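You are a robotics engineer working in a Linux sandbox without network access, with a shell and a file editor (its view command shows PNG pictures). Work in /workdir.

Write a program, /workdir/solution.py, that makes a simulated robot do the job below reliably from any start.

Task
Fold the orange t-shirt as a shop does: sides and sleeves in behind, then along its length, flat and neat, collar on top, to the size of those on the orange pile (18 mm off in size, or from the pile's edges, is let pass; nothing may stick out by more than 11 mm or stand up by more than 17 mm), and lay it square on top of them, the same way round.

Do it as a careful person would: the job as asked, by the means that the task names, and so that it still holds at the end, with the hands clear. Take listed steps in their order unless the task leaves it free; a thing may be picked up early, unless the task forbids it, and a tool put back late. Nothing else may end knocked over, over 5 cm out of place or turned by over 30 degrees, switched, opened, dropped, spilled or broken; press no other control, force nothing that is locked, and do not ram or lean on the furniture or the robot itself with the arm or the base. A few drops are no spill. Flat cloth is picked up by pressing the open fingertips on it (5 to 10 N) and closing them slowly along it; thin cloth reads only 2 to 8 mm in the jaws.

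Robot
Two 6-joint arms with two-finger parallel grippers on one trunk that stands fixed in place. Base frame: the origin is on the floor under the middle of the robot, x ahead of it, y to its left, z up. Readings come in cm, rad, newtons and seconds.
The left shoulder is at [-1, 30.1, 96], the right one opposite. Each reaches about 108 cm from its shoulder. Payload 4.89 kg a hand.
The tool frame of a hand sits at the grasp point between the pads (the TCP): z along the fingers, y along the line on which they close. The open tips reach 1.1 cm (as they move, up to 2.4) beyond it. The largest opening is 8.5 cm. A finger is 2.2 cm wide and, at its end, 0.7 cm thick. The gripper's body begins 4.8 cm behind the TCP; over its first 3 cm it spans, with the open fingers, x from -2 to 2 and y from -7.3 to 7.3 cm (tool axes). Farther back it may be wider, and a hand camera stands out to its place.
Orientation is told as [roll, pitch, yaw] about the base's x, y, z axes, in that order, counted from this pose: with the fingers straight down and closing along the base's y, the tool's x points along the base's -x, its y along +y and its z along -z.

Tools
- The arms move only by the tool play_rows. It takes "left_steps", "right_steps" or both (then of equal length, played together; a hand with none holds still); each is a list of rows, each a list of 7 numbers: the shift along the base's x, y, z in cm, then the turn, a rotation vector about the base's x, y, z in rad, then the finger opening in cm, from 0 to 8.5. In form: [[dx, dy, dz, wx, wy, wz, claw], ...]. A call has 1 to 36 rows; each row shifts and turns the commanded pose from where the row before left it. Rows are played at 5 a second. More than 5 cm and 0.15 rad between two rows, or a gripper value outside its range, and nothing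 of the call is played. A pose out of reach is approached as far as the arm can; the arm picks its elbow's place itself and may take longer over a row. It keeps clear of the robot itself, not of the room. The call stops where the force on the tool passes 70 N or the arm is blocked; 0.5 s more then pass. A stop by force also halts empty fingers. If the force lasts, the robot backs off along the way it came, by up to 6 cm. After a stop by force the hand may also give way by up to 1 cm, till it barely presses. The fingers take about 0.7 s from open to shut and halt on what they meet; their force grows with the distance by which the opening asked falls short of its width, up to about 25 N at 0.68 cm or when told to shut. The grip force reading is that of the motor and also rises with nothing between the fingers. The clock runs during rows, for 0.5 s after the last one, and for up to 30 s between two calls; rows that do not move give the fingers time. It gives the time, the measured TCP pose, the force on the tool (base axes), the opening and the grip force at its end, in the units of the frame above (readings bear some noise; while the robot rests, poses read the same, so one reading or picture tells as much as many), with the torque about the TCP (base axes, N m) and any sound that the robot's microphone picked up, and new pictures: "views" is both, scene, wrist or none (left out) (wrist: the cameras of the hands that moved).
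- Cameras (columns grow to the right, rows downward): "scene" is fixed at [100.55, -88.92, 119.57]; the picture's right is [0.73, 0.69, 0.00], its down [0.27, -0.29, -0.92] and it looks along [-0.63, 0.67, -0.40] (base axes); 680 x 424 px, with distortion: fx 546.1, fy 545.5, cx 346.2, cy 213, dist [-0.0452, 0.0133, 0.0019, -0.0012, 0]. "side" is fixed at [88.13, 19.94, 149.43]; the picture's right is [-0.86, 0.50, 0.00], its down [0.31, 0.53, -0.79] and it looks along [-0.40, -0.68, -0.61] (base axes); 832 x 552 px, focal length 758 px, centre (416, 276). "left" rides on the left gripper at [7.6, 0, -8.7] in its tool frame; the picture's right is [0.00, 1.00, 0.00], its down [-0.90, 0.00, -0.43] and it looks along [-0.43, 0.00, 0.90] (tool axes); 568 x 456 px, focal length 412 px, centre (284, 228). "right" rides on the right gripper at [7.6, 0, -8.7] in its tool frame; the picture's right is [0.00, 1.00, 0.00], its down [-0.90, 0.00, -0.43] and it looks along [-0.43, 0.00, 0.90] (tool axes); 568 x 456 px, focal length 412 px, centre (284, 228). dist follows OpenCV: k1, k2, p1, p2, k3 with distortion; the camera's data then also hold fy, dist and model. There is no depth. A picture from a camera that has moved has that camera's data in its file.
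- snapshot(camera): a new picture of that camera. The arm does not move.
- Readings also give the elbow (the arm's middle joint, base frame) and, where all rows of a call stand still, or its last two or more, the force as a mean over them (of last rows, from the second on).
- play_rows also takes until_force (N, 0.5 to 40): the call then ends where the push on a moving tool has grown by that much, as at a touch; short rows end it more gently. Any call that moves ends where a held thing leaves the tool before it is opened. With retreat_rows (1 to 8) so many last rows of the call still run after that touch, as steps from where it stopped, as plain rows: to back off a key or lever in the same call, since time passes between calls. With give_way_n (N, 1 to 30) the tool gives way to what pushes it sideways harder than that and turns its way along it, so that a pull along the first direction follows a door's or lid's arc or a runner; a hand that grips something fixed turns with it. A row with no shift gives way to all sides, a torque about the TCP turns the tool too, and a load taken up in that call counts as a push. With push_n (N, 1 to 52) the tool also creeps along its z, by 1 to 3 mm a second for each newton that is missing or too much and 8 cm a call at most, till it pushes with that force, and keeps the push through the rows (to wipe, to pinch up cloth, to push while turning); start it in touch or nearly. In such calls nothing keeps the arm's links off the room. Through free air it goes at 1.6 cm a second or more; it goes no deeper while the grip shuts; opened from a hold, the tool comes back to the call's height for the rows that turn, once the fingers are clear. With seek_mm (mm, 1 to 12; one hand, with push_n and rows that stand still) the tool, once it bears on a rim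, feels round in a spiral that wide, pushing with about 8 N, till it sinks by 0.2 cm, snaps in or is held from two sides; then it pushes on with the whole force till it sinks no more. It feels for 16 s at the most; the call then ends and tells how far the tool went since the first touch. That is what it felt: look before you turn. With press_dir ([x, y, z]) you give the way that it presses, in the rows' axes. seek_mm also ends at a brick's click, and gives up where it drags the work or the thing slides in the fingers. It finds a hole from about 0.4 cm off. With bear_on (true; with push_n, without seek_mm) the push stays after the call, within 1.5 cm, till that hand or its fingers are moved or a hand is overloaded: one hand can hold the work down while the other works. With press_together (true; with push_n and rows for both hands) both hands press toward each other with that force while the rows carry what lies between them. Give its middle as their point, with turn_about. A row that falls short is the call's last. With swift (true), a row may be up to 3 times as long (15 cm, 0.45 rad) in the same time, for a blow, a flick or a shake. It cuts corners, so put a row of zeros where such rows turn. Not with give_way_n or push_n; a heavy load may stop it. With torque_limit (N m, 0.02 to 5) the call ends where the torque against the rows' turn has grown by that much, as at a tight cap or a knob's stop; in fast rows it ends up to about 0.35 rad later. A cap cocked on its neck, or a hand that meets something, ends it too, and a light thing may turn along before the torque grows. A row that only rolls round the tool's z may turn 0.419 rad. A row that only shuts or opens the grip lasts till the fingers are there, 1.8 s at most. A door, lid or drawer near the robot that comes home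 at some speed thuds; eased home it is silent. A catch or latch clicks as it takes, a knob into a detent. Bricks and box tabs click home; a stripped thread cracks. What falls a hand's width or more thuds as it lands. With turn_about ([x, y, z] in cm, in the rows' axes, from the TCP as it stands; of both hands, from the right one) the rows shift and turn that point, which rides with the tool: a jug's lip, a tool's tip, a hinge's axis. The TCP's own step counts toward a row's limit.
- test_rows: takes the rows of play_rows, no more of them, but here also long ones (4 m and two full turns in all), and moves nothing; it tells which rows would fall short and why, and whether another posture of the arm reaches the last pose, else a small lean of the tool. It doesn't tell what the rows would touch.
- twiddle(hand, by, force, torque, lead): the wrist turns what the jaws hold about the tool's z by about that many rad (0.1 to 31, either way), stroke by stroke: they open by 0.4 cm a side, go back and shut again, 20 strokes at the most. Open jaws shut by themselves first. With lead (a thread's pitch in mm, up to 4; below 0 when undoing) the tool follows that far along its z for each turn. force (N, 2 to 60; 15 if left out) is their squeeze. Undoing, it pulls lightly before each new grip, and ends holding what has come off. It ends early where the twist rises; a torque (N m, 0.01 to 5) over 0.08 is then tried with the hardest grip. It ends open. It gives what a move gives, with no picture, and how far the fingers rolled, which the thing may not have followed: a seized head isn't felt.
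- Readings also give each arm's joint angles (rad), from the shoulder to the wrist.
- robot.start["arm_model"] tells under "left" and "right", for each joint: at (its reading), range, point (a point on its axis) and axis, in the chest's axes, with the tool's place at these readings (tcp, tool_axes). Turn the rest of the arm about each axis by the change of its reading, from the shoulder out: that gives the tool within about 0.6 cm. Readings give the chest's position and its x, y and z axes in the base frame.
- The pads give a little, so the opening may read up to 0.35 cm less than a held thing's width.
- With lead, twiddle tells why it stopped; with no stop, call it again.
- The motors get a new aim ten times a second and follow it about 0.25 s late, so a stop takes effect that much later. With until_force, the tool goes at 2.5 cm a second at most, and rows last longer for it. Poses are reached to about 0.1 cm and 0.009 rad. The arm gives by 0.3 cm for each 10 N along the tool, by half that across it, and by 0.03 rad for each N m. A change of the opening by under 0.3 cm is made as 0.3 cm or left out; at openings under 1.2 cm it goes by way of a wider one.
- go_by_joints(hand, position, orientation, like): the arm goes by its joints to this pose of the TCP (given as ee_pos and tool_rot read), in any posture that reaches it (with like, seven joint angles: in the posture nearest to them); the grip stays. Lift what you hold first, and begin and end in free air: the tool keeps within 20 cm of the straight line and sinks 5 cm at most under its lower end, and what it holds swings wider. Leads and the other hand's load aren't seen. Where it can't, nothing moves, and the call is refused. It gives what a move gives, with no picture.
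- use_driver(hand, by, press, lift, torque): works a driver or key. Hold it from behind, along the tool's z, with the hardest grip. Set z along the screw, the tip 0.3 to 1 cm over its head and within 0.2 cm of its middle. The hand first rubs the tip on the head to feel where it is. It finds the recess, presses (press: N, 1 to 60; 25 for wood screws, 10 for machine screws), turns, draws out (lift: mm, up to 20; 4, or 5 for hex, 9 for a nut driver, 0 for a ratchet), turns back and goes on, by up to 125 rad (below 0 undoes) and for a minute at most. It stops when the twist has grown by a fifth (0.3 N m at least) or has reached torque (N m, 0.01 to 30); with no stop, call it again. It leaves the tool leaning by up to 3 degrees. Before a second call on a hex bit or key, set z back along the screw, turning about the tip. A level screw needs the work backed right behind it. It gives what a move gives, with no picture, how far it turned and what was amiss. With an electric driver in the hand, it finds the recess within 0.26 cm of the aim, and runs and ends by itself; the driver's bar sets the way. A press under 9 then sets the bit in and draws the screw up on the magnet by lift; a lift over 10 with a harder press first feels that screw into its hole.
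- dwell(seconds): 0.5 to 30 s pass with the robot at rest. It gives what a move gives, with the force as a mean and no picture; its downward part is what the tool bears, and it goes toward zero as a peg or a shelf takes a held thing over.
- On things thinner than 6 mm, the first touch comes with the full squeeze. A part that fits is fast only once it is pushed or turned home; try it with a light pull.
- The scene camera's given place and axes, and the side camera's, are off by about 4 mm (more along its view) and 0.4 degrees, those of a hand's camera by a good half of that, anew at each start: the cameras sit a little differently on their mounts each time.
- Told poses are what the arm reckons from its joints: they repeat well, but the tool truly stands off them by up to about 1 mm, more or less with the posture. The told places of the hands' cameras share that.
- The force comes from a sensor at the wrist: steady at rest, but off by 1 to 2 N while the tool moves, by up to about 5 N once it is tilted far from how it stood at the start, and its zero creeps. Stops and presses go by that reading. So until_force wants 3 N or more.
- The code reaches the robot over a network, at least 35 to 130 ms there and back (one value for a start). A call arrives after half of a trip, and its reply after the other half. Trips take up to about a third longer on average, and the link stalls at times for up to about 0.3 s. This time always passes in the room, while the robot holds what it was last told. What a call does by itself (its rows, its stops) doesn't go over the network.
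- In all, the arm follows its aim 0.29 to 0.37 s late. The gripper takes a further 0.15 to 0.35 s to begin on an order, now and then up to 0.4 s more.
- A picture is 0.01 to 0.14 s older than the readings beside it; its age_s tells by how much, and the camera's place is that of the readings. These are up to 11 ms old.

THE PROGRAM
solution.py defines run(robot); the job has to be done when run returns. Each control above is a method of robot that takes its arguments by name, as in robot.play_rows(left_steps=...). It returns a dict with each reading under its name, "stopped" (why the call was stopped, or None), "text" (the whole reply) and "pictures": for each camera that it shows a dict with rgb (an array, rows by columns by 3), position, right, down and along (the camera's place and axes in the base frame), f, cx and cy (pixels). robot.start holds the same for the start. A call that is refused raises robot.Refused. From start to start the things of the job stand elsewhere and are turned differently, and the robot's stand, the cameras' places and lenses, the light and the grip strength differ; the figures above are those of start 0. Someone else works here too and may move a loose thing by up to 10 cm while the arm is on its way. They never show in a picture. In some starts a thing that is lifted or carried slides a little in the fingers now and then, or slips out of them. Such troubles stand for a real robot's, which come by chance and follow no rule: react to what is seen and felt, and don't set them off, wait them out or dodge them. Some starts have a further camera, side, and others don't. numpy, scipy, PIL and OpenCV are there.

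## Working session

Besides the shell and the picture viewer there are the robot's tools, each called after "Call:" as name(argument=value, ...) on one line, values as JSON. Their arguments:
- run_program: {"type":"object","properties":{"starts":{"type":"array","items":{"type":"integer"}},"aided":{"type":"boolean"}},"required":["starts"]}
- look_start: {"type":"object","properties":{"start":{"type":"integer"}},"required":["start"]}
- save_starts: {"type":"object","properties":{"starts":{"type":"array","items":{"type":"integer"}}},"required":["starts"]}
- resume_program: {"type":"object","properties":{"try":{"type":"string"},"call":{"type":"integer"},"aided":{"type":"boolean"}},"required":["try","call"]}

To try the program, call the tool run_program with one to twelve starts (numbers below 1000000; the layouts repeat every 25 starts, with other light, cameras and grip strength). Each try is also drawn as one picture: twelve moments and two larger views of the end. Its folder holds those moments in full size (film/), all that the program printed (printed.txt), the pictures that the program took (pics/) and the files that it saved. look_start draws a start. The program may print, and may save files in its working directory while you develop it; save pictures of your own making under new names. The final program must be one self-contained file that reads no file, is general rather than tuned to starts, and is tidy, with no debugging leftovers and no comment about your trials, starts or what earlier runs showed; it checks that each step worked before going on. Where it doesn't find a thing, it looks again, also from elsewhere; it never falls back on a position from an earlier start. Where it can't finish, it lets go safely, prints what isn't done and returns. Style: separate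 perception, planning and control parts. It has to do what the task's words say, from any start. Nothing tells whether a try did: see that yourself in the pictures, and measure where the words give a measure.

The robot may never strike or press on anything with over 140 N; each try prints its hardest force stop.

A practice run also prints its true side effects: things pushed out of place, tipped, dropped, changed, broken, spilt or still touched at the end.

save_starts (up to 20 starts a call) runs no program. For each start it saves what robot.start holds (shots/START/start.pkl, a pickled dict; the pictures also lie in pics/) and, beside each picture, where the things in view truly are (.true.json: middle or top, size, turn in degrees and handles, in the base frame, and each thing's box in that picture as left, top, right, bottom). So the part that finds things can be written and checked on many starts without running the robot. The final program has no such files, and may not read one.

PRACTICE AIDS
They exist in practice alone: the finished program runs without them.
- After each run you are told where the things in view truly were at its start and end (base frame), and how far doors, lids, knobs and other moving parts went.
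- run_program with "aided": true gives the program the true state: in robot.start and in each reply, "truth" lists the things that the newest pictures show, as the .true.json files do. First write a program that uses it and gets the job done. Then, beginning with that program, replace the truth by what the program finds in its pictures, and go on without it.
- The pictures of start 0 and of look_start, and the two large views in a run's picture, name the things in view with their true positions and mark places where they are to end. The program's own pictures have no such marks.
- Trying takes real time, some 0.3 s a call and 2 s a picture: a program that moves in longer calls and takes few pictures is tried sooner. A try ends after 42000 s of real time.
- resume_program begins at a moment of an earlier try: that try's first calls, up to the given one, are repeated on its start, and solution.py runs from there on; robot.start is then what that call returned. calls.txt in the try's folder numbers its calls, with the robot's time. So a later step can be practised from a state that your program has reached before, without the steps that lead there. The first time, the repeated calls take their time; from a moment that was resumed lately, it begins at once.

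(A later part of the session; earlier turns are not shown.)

View /workdir/view/m.jpg

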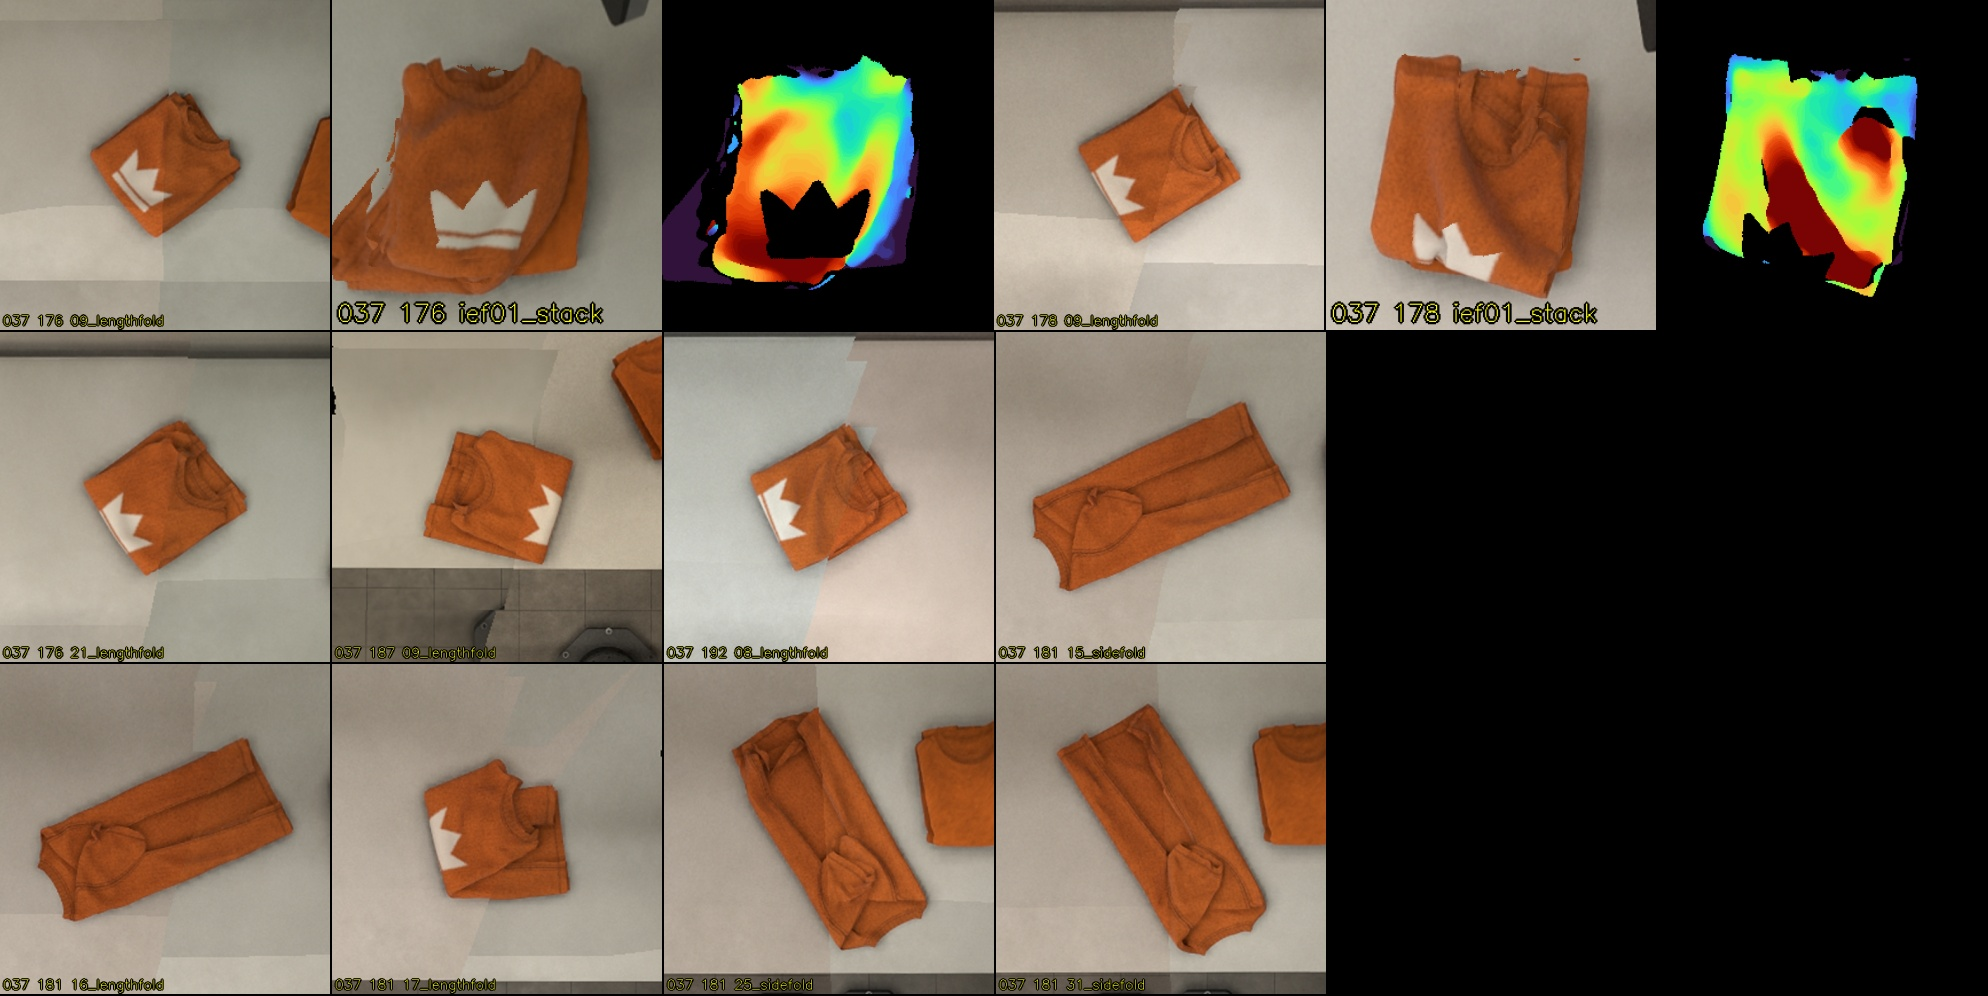

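```bash
cd /workdir && ls && wc -l dev/*.py && cat build.sh && cat dev/a_geom.py dev/b_percep.py
```

```text
__pycache__
build.sh
dev
old
pics
runs
shots
solution.py
start0
tools
view
    87 dev/a_geom.py
   284 dev/b2_shape.py
   176 dev/b_percep.py
   256 dev/c_control.py
   219 dev/d_job.py
    15 dev/e1.py
   128 dev/e10.py
     5 dev/e2.py
   138 dev/e3.py
    54 dev/e4.py
    74 dev/e5.py
    24 dev/e6.py
    61 dev/e7.py
    62 dev/e8.py
    28 dev/e9.py
    59 dev/f_exp.py
    14 dev/f_full.py
     8 dev/f_survey.py
   111 dev/job0.py
   120 dev/job1.py
    41 dev/lib0.py
   547 dev/p_plan.py
   126 dev/x_debug.py
  2637 total
#!/bin/sh
cd /workdir
cat dev/a_geom.py dev/b_percep.py dev/b2_shape.py dev/p_plan.py dev/c_control.py dev/d_job.py "$@" > solution.py
python3 -m py_compile solution.py
"""Unfolds a heaped t-shirt, folds it as a shop does and lays it on the pile.

Lengths are in cm and angles in rad, in the robot's base frame.
"""
import contextlib
import functools
import itertools
from dataclasses import dataclass, replace

import cv2
import numpy as np
from scipy import ndimage, optimize, stats
from scipy.spatial.transform import Rotation

HANDS = ("left", "right")
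SIDE = {"left": 1, "right": -1}
UP = np.array([0.0, 0.0, 1.0])


class Mishap(Exception):
    """A step did not go as it should."""


class EmptyPinch(Mishap):
    """The fingers shut on nothing."""


# ---------------------------------------------------------------- geometry
def unit(v):
    v = np.asarray(v, float)
    return v / np.maximum(np.linalg.norm(v, axis=-1, keepdims=True), 1e-9)


def normal_of(v):
    """The plane vector turned a quarter turn to the left."""
    return np.array([-v[1], v[0]])


def heading(angle):
    return np.stack([np.cos(angle), np.sin(angle)], -1)


def angle_of(v):
    return np.arctan2(v[..., 1], v[..., 0])


def wrap(angle, period=2 * np.pi):
    return (angle + period / 2) % period - period / 2


def distance(a, b):
    return np.linalg.norm(np.asarray(a) - b, axis=-1)


def at_height(xy, z):
    xy = np.asarray(xy, float)[..., :2]
    return np.concatenate([xy, np.broadcast_to(z, xy.shape[:-1])[..., None]], -1)


class Frame:
    """A place and a direction on the table: v runs along `up`, u to the left of it."""

    def __init__(self, origin, up):
        self.origin, self.up = np.array(origin, float), unit(up)
        self.side = normal_of(self.up)

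    def direction(self, uv):
        uv = np.asarray(uv, float)
        return uv[..., :1] * self.side + uv[..., 1:] * self.up

    def world(self, uv):
        return self.origin + self.direction(uv)

    def local(self, xy):
        offset = np.asarray(xy, float) - self.origin
        return np.stack([offset @ self.side, offset @ self.up], -1)


@dataclass
class Box:
    """A rectangle round the origin of a frame: width along u, length along v."""
    frame: Frame
    size: np.ndarray

    def outside(self, xy):
        """How far points lie outside it, below zero inside."""
        return (np.abs(self.frame.local(xy)) - self.size / 2).max(-1)


# ---------------------------------------------------------------- perception
CELL = 0.25
MAP_X, MAP_Y = (12.0, 124.0), (-112.0, 96.0)
MAP_SHAPE = (int((MAP_X[1] - MAP_X[0]) / CELL), int((MAP_Y[1] - MAP_Y[0]) / CELL))


def cell_to_xy(rows, cols):
    return np.stack([MAP_X[1] - np.asarray(rows) * CELL, MAP_Y[1] - np.asarray(cols) * CELL], -1)


def xy_to_cell(xy):
    xy = np.asarray(xy, float)
    return (MAP_X[1] - xy[..., 0]) / CELL, (MAP_Y[1] - xy[..., 1]) / CELL


MAP_XY = cell_to_xy(*np.indices(MAP_SHAPE))


def project(picture, points):
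    offset = np.asarray(points, float) - picture["position"]
    depth = np.maximum(offset @ picture["along"], 1e-3)
    u = picture["f"] * (offset @ picture["right"]) / depth + picture["cx"]
    v = picture["f"] * (offset @ picture["down"]) / depth + picture["cy"]
    return np.clip(np.stack([u, v], -1) - 0.5, -10, 2000).astype(np.float32)


def clear_of_fingers(picture):
    """The pixels of a hand camera that the open fingers don't cover."""
    height, width = picture["rgb"].shape[:2]
    clear = np.ones((height, width), np.uint8)
    outline = np.array([(-0.32, 0.125), (-0.44, 0.125), (-0.8, 0.45), (-0.8, 0.7), (-0.44, 0.7), (-0.305, 0.3)])
    for side in (1, -1):
        corners = outline * (side, 1) * picture["f"] + (picture["cx"], picture["cy"])
        cv2.fillPoly(clear, [corners.astype(np.int32)], 0)
    clear[:2] = clear[-2:] = clear[:, :2] = clear[:, -2:] = 0
    return clear


def flatten(picture, z):
    """A hand camera's picture laid on the level plane z, and how steeply it sees each cell."""
    points = at_height(MAP_XY, z)
    pixels = project(picture, points)
    rgb = cv2.remap(np.asarray(picture["rgb"]), pixels, None, cv2.INTER_LINEAR)
    seen = cv2.remap(clear_of_fingers(picture), pixels, None, cv2.INTER_NEAREST)
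    offset = picture["position"] - points
    return rgb, seen * offset[..., 2] / np.linalg.norm(offset, axis=-1)


def orange(rgb):
    r, g, b = np.moveaxis(cv2.GaussianBlur(rgb, (0, 0), 0.6).astype(np.float32), -1, 0)
    return (r - g > 0.17 * (r + g)) & (r - b > 0.3 * (r + b)) & (r > 28)


def disc(radius):
    size = 2 * int(round(radius / CELL)) + 1
    return cv2.getStructuringElement(cv2.MORPH_ELLIPSE, (size, size))


def grown(mask, radius):
    change = cv2.dilate if radius > 0 else cv2.erode
    return change(mask.astype(np.uint8), disc(abs(radius))) > 0


class TopView:
    """The table from above, joined from hand-camera pictures."""

    def __init__(self, pictures, z):
        self.layers, steepness = map(np.array, zip(*(flatten(p, z) for p in pictures)))
        self.rgb = np.take_along_axis(self.layers, steepness.argmax(0)[None, ..., None], 0)[0]
        self.covered = steepness > 0
        self.seen = self.covered.any(0)
        self.rgb[~self.seen] = 0
        self.orange = orange(self.rgb) & self.seen
        self.pale = self.seen & (self.rgb[..., 2] > 0.6 * self.rgb[..., 0])

    def blobs(self, without=False, least_area=120.0):
        """The patches of orange cloth, largest first."""
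        labels, _ = ndimage.label(grown(grown(self.orange > without, 0.3), -0.3))
        areas = np.bincount(labels.ravel()) * CELL ** 2
        return [ndimage.binary_fill_holes(labels == i) for i in np.argsort(-areas) if i and areas[i] > least_area]

    def shows_all_of(self, mask):
        return self.seen[grown(mask, 0.75)].all()

    def misses(self, box):
        """Whether bare table shows where a box of cloth should be."""
        return (self.seen & ~self.orange & (box.outside(MAP_XY) < -3)).sum() * CELL ** 2 > 25


def points_of(mask):
    return MAP_XY[mask]


def table_bounds(view, inside):
    """Near, far and left edge of the light table top round a place on it; None for one that isn't seen."""
    brightness = np.log(np.array([cv2.GaussianBlur(layer.mean(2), (0, 0), 1.0) for layer in view.layers]) + 5)
    brightness[~np.array([grown(seen & ~grown(view.orange, 3), -1) for seen in view.covered])] = np.nan
    row, col = (int(c) for c in xy_to_cell(inside))

    def edge(lanes, start, step):
        drops = (lanes - np.roll(lanes, -6 * step, 0)).reshape(len(lanes), -1)
        score = np.array([np.nanmedian(drop) if np.isfinite(drop).sum() > 30 else 0 for drop in drops])
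        index = np.arange(start, len(score) - 7 if step > 0 else 7, step)
        hits = np.flatnonzero(score[index] > 0.12)
        if not len(hits):
            return None
        first = index[hits[0]:hits[0] + 8]
        return first[score[first].argmax()] + 3 * step

    lengthwise = np.moveaxis(brightness[:, :, max(col - 120, 0):col + 80], 1, 0)
    crosswise = np.moveaxis(brightness[:, max(row - 60, 0):row + 80], 2, 0)
    edges = ((MAP_X, edge(lengthwise, row, 1)), (MAP_X, edge(lengthwise, row, -1)), (MAP_Y, edge(crosswise, col, -1)))
    return [None if cell is None else limits[1] - cell * CELL for limits, cell in edges]


def weave_of(picture):
    """The fine pattern in a hand camera's picture."""
    grey = np.log(np.asarray(picture["rgb"], np.float32)[..., :2].sum(2) + 10)
    return (cv2.GaussianBlur(grey, (0, 0), 0.5) - cv2.GaussianBlur(grey, (0, 0), 3)) * clear_of_fingers(picture)


class Relief:
    """The heights of the orange cloth round a frame's origin, found by matching its weave between pictures."""
    STEP, REACH = 0.125, 18.0

    def __init__(self, pictures, frame, lowest, highest):
        axis = np.arange(-self.REACH, self.REACH, self.STEP)
        self.uv = np.stack(np.meshgrid(axis, axis, indexing="ij"), -1)
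        self.xy, self.pictures = frame.world(self.uv), pictures
        levels, weaves = np.arange(lowest, highest, 0.1), [weave_of(p) for p in pictures]
        agreement = np.array([self.agreement(weaves, z) for z in levels])
        self.z = ndimage.median_filter(levels[agreement.argmax(0)], 5)
        inside = [cv2.erode(orange(np.asarray(p["rgb"])).astype(np.uint8), np.ones((5, 5), np.uint8)) | 1 - clear_of_fingers(p)
                  for p in pictures]
        self.known = (agreement.max(0) > 0.3) & np.all(self.laid(inside, self.z), 0)

    def laid(self, images, z):
        return [cv2.remap(image, project(p, at_height(self.xy, z)), None, cv2.INTER_LINEAR) for image, p in zip(images, self.pictures)]

    def agreement(self, weaves, z):
        """How well the pictures agree about each cell if it lies at the level z: 1 is fully."""
        def blur(image, radius):
            return cv2.GaussianBlur(image, (0, 0), radius / self.STEP) + 1e-7

        layers = [layer / np.sqrt(blur(layer ** 2, 0.4) + 1e-6) for layer in self.laid(weaves, z)]
        return (blur(sum(layers) ** 2, 0.6) / blur(sum(layer ** 2 for layer in layers), 0.6) - 1) / (len(layers) - 1)

    def heights(self, half_size):
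        """The known heights within a rectangle round the origin."""
        heights = self.z[self.known & (np.abs(self.uv) < half_size).all(-1)]
        if len(heights) * self.STEP ** 2 < 20:
            raise Mishap("the cloth's height can't be seen")
        return heights

    def top(self):
        """The level of the cloth's top."""
        return np.median(self.heights(9))

    def peaks(self, level):
        """The places (x, y, z) that stand above a level, highest first."""
        z, places = ndimage.median_filter(np.where(self.known & (np.abs(self.uv) < 14).all(-1), self.z, 0), 5), []
        while z.max() > level:
            cell = np.unravel_index(z.argmax(), z.shape)
            near = distance(self.xy, self.xy[cell])
            places.append(at_height(self.xy[(near < 2) & (z > z[cell] - 0.25)].mean(0), z[cell]))
            z[near < 4.5] = 0
        return places

    def spot_above(self, level):
        """The place (x, y, z) deepest inside the cloth that lies above a level; None if there is hardly any."""
        raised = self.known & (self.z > level)
        share = cv2.GaussianBlur(raised.astype(np.float32), (0, 0), 3 / self.STEP) * raised
        cell = np.unravel_index(share.argmax(), share.shape)
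        return at_height(self.xy[cell], self.z[cell]) if share[cell] > 0.25 else None
```

```bash
cd /workdir && cat dev/b2_shape.py
```

```text
# The shirt lying flat, in cm: u across it, v from the hem toward the collar.
HEM_CORNER, CUFF_CORNER, COLLAR_CORNER = np.array([17.0, 0.0]), np.array([26.5, 34.0]), np.array([5.5, 46.4])
HALF_OUTLINE = np.array([HEM_CORNER, (16.5, 27.5), (19.3, 26.0), CUFF_CORNER, (14.5, 42.0), (6.4, 45.4), COLLAR_CORNER, (0, 45.1)])
OUTLINE = np.vstack([HALF_OUTLINE, HALF_OUTLINE[-2::-1] * (-1, 1)])
SHIRT_MIDDLE, PRINT_MIDDLE = np.array([0.0, 23.5]), np.array([0.0, 27.0])
MIRROR = np.array([-1, 1])


def shirt_top(u):
    """How far the shirt reaches from its hem at a distance from its middle line."""
    return np.interp(np.abs(u), *HALF_OUTLINE[:2:-1].T)


def distance_field(mask):
    """Signed distance in cm from a mask's border, below zero inside."""
    return ((ndimage.distance_transform_edt(~mask) - ndimage.distance_transform_edt(mask)) * CELL).astype(np.float32)


def sample(field, rows, cols):
    return ndimage.map_coordinates(field, [rows, cols], order=1, mode="nearest")


def outline_field():
    canvas = np.zeros((320, 320), np.uint8)
    cv2.fillPoly(canvas, [np.round((OUTLINE - SHIRT_MIDDLE + 40) / CELL * 16).astype(np.int32)], 1, shift=4)
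    return distance_field(canvas > 0) + CELL / 2


OUTLINE_FIELD = outline_field()


def outside_shirt(uv):
    """How far points of the shirt's own plane lie outside its outline."""
    cells = (uv - SHIRT_MIDDLE + 40) / CELL
    return sample(OUTLINE_FIELD, cells[..., 1], cells[..., 0])


class Drape:
    """The shirt on the table, doubled over along one crease at most."""

    def __init__(self, centre, angle, crease_angle=0.0, crease_offset=99.0):
        self.frame = Frame(np.asarray(centre) - SHIRT_MIDDLE[1] * heading(angle), heading(angle))
        self.crease_normal, self.crease_offset = heading(crease_angle), crease_offset
        self.match = 0.0

    def beyond_crease(self, uv):
        return (uv - SHIRT_MIDDLE) @ self.crease_normal - self.crease_offset

    def mirrored(self, uv):
        return uv - 2 * self.beyond_crease(uv)[..., None] * self.crease_normal

    def place(self, uv):
        """Where points of the shirt lie on the table."""
        uv = np.asarray(uv, float)
        return self.frame.world(np.where(self.beyond_crease(uv)[..., None] > 0, self.mirrored(uv), uv))

    def cover(self, xy, softness):
        """1 where the shirt covers the table, 0 elsewhere."""
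        uv = self.frame.local(xy)
        outside = np.maximum(self.beyond_crease(uv), np.minimum(outside_shirt(uv), outside_shirt(self.mirrored(uv))))
        return np.clip(0.5 - outside / softness, 0, 1)


COARSE_GRID = np.stack(np.meshgrid(*[np.arange(-36, 36.1, 1.5)] * 2), -1).reshape(-1, 2)


@functools.cache
def drape_catalogue():
    """Outlines of the shirt with all sorts of creases, each centred on its own middle."""
    entries, covers = [], []
    for crease_angle in np.radians(np.arange(0, 360, 6)):
        for offset in np.arange(0, 29, 1.5):
            weights = Drape((0, 0), 0, crease_angle, offset).cover(COARSE_GRID, 1.5)
            centre = -weights @ COARSE_GRID / weights.sum()
            entries.append((centre, crease_angle, offset))
            covers.append(Drape(centre, 0, crease_angle, offset).cover(COARSE_GRID, 1.5))
    return entries, np.array(covers, np.float32)


def refine_drape(mask_field, points, guess):
    """Adjusts a drape's numbers (angles are scaled to cm at 20 cm) till it covers the mask best."""
    seen = np.clip(0.5 - sample(mask_field, *xy_to_cell(points)), 0, 1)

    def build(p):
        return Drape(p[:2], p[2] / 20, *((p[3] / 20, p[4]) if len(p) > 3 else ()))

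    def mismatch(p):
        cover = build(p).cover(points, 1.0)
        return np.abs(cover - seen).sum() / np.maximum(cover, seen).sum()

    simplex = np.vstack([guess, guess + 1.2 * np.eye(len(guess))])
    result = optimize.minimize(mismatch, guess, method="Nelder-Mead", options=dict(initial_simplex=simplex, xatol=0.05, fatol=1e-4))
    drape = build(result.x)
    drape.match = 1 - result.fun
    return drape


def fit_drapes(mask):
    """The flat shirt that explains a mask best, and the best creased ones."""
    field, middle = distance_field(mask), points_of(mask).mean(0)
    points = MAP_XY[::4, ::4][field[::4, ::4] < 9]
    angles = np.radians(np.arange(0, 360, 5))
    turned = np.array([np.clip(0.5 - sample(field, *xy_to_cell(Frame(middle, heading(a)).world(COARSE_GRID[:, ::-1])))
                               / 1.5, 0, 1) for a in angles], np.float32)
    entries, covers = drape_catalogue()
    common = covers @ turned.T
    matches = common / (covers.sum(1)[:, None] + turned.sum(1) - common)
    creased = []
    for _ in range(6):
        entry, turn = np.unravel_index(matches.argmax(), matches.shape)
        centre, crease_angle, offset = entries[entry]
        start = Frame(middle, heading(angles[turn])).world(centre[::-1])
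        creased.append(refine_drape(field, points, np.array([*start, 20 * angles[turn], 20 * crease_angle, offset])))
        matches[:, np.abs(wrap(angles - angles[turn])) < 0.3] = 0
    flat = max((refine_drape(field, points, np.array([*middle, 20 * a])) for a in np.arange(6) * np.pi / 3), key=lambda d: d.match)
    return flat, sorted(creased, key=lambda d: -d.match)


@dataclass
class Corner:
    """A corner of the cloth's outline; `fill` is 0.25 at a right angle and 0.5 at a straight edge."""
    tip: np.ndarray
    inward: np.ndarray
    fill: float


def corners_of(mask, radius=3.5):
    kernel = disc(radius).astype(np.float32)
    fill = cv2.filter2D(mask.astype(np.float32), -1, kernel / kernel.sum())
    border = mask & ~grown(mask, -CELL)
    tips, fills, points = points_of(border), fill[border], points_of(mask)
    corners = []
    for i in np.argsort(fills):
        if fills[i] > 0.42 and corners:
            break
        if fills[i] <= fills[distance(tips, tips[i]) < 3].min() and all(distance(c.tip, tips[i]) > 3 for c in corners):
            inward = unit(points[distance(points, tips[i]) < radius].mean(0) - tips[i])
            corners.append(Corner(tips[i], inward, float(fills[i])))
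    return corners


class Cloth:
    """What a view from above tells about the loose shirt."""

    def __init__(self, view, mask):
        self.mask, self.points, self.pale = mask, points_of(mask), view.pale
        self.middle = self.points.mean(0)
        self.corners = corners_of(mask)
        self.print_points = points_of(grown(grown(mask, -1) & view.pale, -CELL))

    def drapes(self):
        return fit_drapes(self.mask)

    def face_up(self, drape):
        """Whether the part of a drape that is not doubled over shows its front; None if that can't be told."""
        shown = (distance(self.print_points, drape.place(PRINT_MIDDLE)) < 11).sum() * CELL ** 2
        overlaid = outside_shirt(drape.mirrored(PRINT_MIDDLE[None]))[0] < 2 or abs(drape.beyond_crease(PRINT_MIDDLE)) < 4
        if shown < 22 and overlaid:
            return None
        return bool(shown > 10) == bool(drape.beyond_crease(PRINT_MIDDLE) < 0)

    def extent(self, frame, axis, sign, across, band=0.6):
        """The outermost u (axis 0) or v (axis 1) of the cloth at a value of the other; 0 where there is none."""
        local = frame.local(self.points)
        lane = local[np.abs(local[:, 1 - axis] - across) < band, axis]
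        return sign * (sign * lane).max() if len(lane) else 0.0

    def profile(self, frame, axis, sign, spots):
        return np.array([self.extent(frame, axis, sign, spot) for spot in spots])

    def locate(self, up, low, high):
        """The shirt's frame, given roughly its `up` and that it is folded in at u = low and u = high (or infinity)."""
        shape = COARSE_GRID + SHIRT_MIDDLE
        shape = shape[(outside_shirt(shape) < 0) & (low < shape[:, 0]) & (shape[:, 0] < high)]
        frame = Frame(self.middle - Frame((0, 0), up).direction(shape.mean(0)), up)
        creases = [u for u in (low, high) if np.isfinite(u)]
        sides, spots = (creases, np.arange(4, 40, 3.0)) if creases else ((-16.8, 16.8), np.arange(4, 23, 2.0))
        for _ in range(3):
            offsets = np.mean([self.profile(frame, 0, np.sign(u), spots) - u for u in sides], 0)
            slope, offset = stats.siegelslopes(offsets, spots)
            frame = Frame(frame.world((offset, 0)), frame.direction((slope, 1)))
            frame = Frame(frame.world((0, np.median(self.profile(frame, 1, -1, np.arange(-8, 9, 2))))), frame.up)
        return frame

    def match(self, frame, low, high):
        """How well the cloth covers the outline of a shirt folded in at u = low and u = high."""
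        uv = frame.local(MAP_XY[::2, ::2]).reshape(-1, 2)
        wanted, seen = (outside_shirt(uv) < 0) & (low < uv[:, 0]) & (uv[:, 0] < high), self.mask[::2, ::2].ravel()
        return (wanted & seen).sum() / (wanted | seen).sum()

    def flat_frame(self):
        """The shirt's frame if its body lies flat, whatever the sleeves do; else None."""
        flat = self.drapes[0]
        if flat.match < 0.8:
            return None
        frame = self.locate(flat.frame.up, -np.inf, np.inf)
        across, along = np.array([-14.0, -10, -5.5, 0, 5.5, 10, 14]), (3, 8, 14, 20)
        flaws = [self.profile(frame, 1, -1, across), self.profile(frame, 1, 1, across[2:5]) - shirt_top(across[2:5]),
                 self.profile(frame, 0, 1, along) - self.profile(frame, 0, -1, along) - 33.5]
        return frame if np.abs(np.concatenate(flaws)).max() < 3.0 else None

    def box(self, up):
        """The rectangle round a folded shirt, with v nearest to `up`."""
        frame = box_round(self.mask).frame
        frame = Frame(frame.origin, max((frame.up, -frame.up, frame.side, -frame.side), key=lambda way: way @ up))
        spots = np.arange(-7, 8, 2.0)
        sides = [self.profile(frame, 0, sign, spots) for sign in (-1, 1)]
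        frame = Frame(frame.origin, frame.direction((stats.siegelslopes(np.mean(sides, 0), spots)[0], 1)))
        low, high = (np.array([np.median(self.profile(frame, 0, sign, spots)), self.extent(frame, 1, sign, 0, 8)]) for sign in (-1, 1))
        return Box(Frame(frame.world((low + high) / 2), frame.up), high - low)


def box_round(mask):
    """The least rectangle round a mask."""
    centre, size, degrees = cv2.minAreaRect(points_of(mask).astype(np.float32))
    return Box(Frame(centre, heading(np.radians(degrees))), np.array(size[::-1]))


def pile_likeness(mask):
    """How well a blob fills a rectangle of about a folded shirt's size."""
    size = box_round(mask).size
    return mask.sum() * CELL ** 2 / size.prod() if 17 < size.min() and size.max() < 31 else 0.0


def folded_shirt_box(view, mask):
    """The rectangle of a folded shirt, with v toward the end where the collar's seams show."""
    box = box_round(mask)
    grey = np.log(view.rgb[..., 0].astype(np.float32) + 5)
    seams = np.abs(cv2.GaussianBlur(grey, (0, 0), 1.0) - cv2.GaussianBlur(grey, (0, 0), 4.0))
    ways = []
    for sign in (1, -1):
        ways += [Box(Frame(box.frame.origin, sign * box.frame.up), box.size),
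                 Box(Frame(box.frame.origin, sign * box.frame.side), box.size[::-1])]
    plain = grown(mask, -2.2)

    def collar_signs(way):
        return seams[plain & (distance(MAP_XY, way.frame.world((0, way.size[1] / 2 - 3))) < 5.5)].mean()

    return max((w for w in ways if w.size[1] > w.size[0] - 0.5), key=collar_signs)


# Flaws are told by name as multiples of what is let pass.
def long_flaws(cloth, frame, low, high):
    """The flaws of a shirt that should be folded in at u = low and u = high (or infinity)."""
    flaws = {"the outline is wrong": (1 - cloth.match(frame, low, high)) / 0.15,
             "the hem is crooked": np.abs(cloth.profile(frame, 1, -1, np.arange(-8, 9, 2))).max() / 1.3}
    for u, name in ((low, "right"), (high, "left")):
        if np.isfinite(u):
            flaws[f"the {name} fold is crooked"] = np.abs(cloth.profile(frame, 0, np.sign(u), np.arange(3, 43, 3)) - u).max() / 1.3
        else:
            edge = np.abs(cloth.profile(frame, 0, np.sign(u), np.arange(3, 23, 3)))
            flaws[f"the {name} side is uneven"] = np.abs(edge - HEM_CORNER[0]).max() / 2.5
    return flaws


def print_flaw(cloth, box):
    shown = (cloth.pale & (box.outside(MAP_XY) < -2)).sum() * CELL ** 2
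    return {"the front isn't on top": 8 / max(shown, 1)}


def package_flaws(cloth, package, size, strip_length):
    """The flaws of the folded shirt on the table."""
    sides = [sign * cloth.profile(package.frame, 0, sign, np.arange(-9, 10, 2)) for sign in (1, -1)]
    return {"the size is wrong": np.abs(package.size - size - 0.5).max() / 1.4,
            "the shoulders miss the hem": (2 * package.size[1] - strip_length + 1.1) / 2.6,
            "a side is crooked": np.abs(np.array(sides) - package.size[0] / 2).max() / 1.1, **print_flaw(cloth, package)}


def flat_level(relief, pile_top):
    """The level of the top of a shirt that lies flat on the pile."""
    return min(relief.top(), pile_top + 2.3)


def stack_flaws(cloth, relief, pile, pile_top):
    """The flaws of the shirt on the pile."""
    level = flat_level(relief, pile_top)
    hump = max((z - level for _, _, z in relief.peaks(level + 0.5)), default=0.0)
    bare = np.mean(relief.heights(pile.size / 2 - 1.4) < pile_top + 0.2)
    return {"it sticks out": pile.outside(cloth.points).max() / 1.6, "it leaves the pile bare": bare / 0.015,
            "it stands up": hump / 1.35, **print_flaw(cloth, pile)}
```

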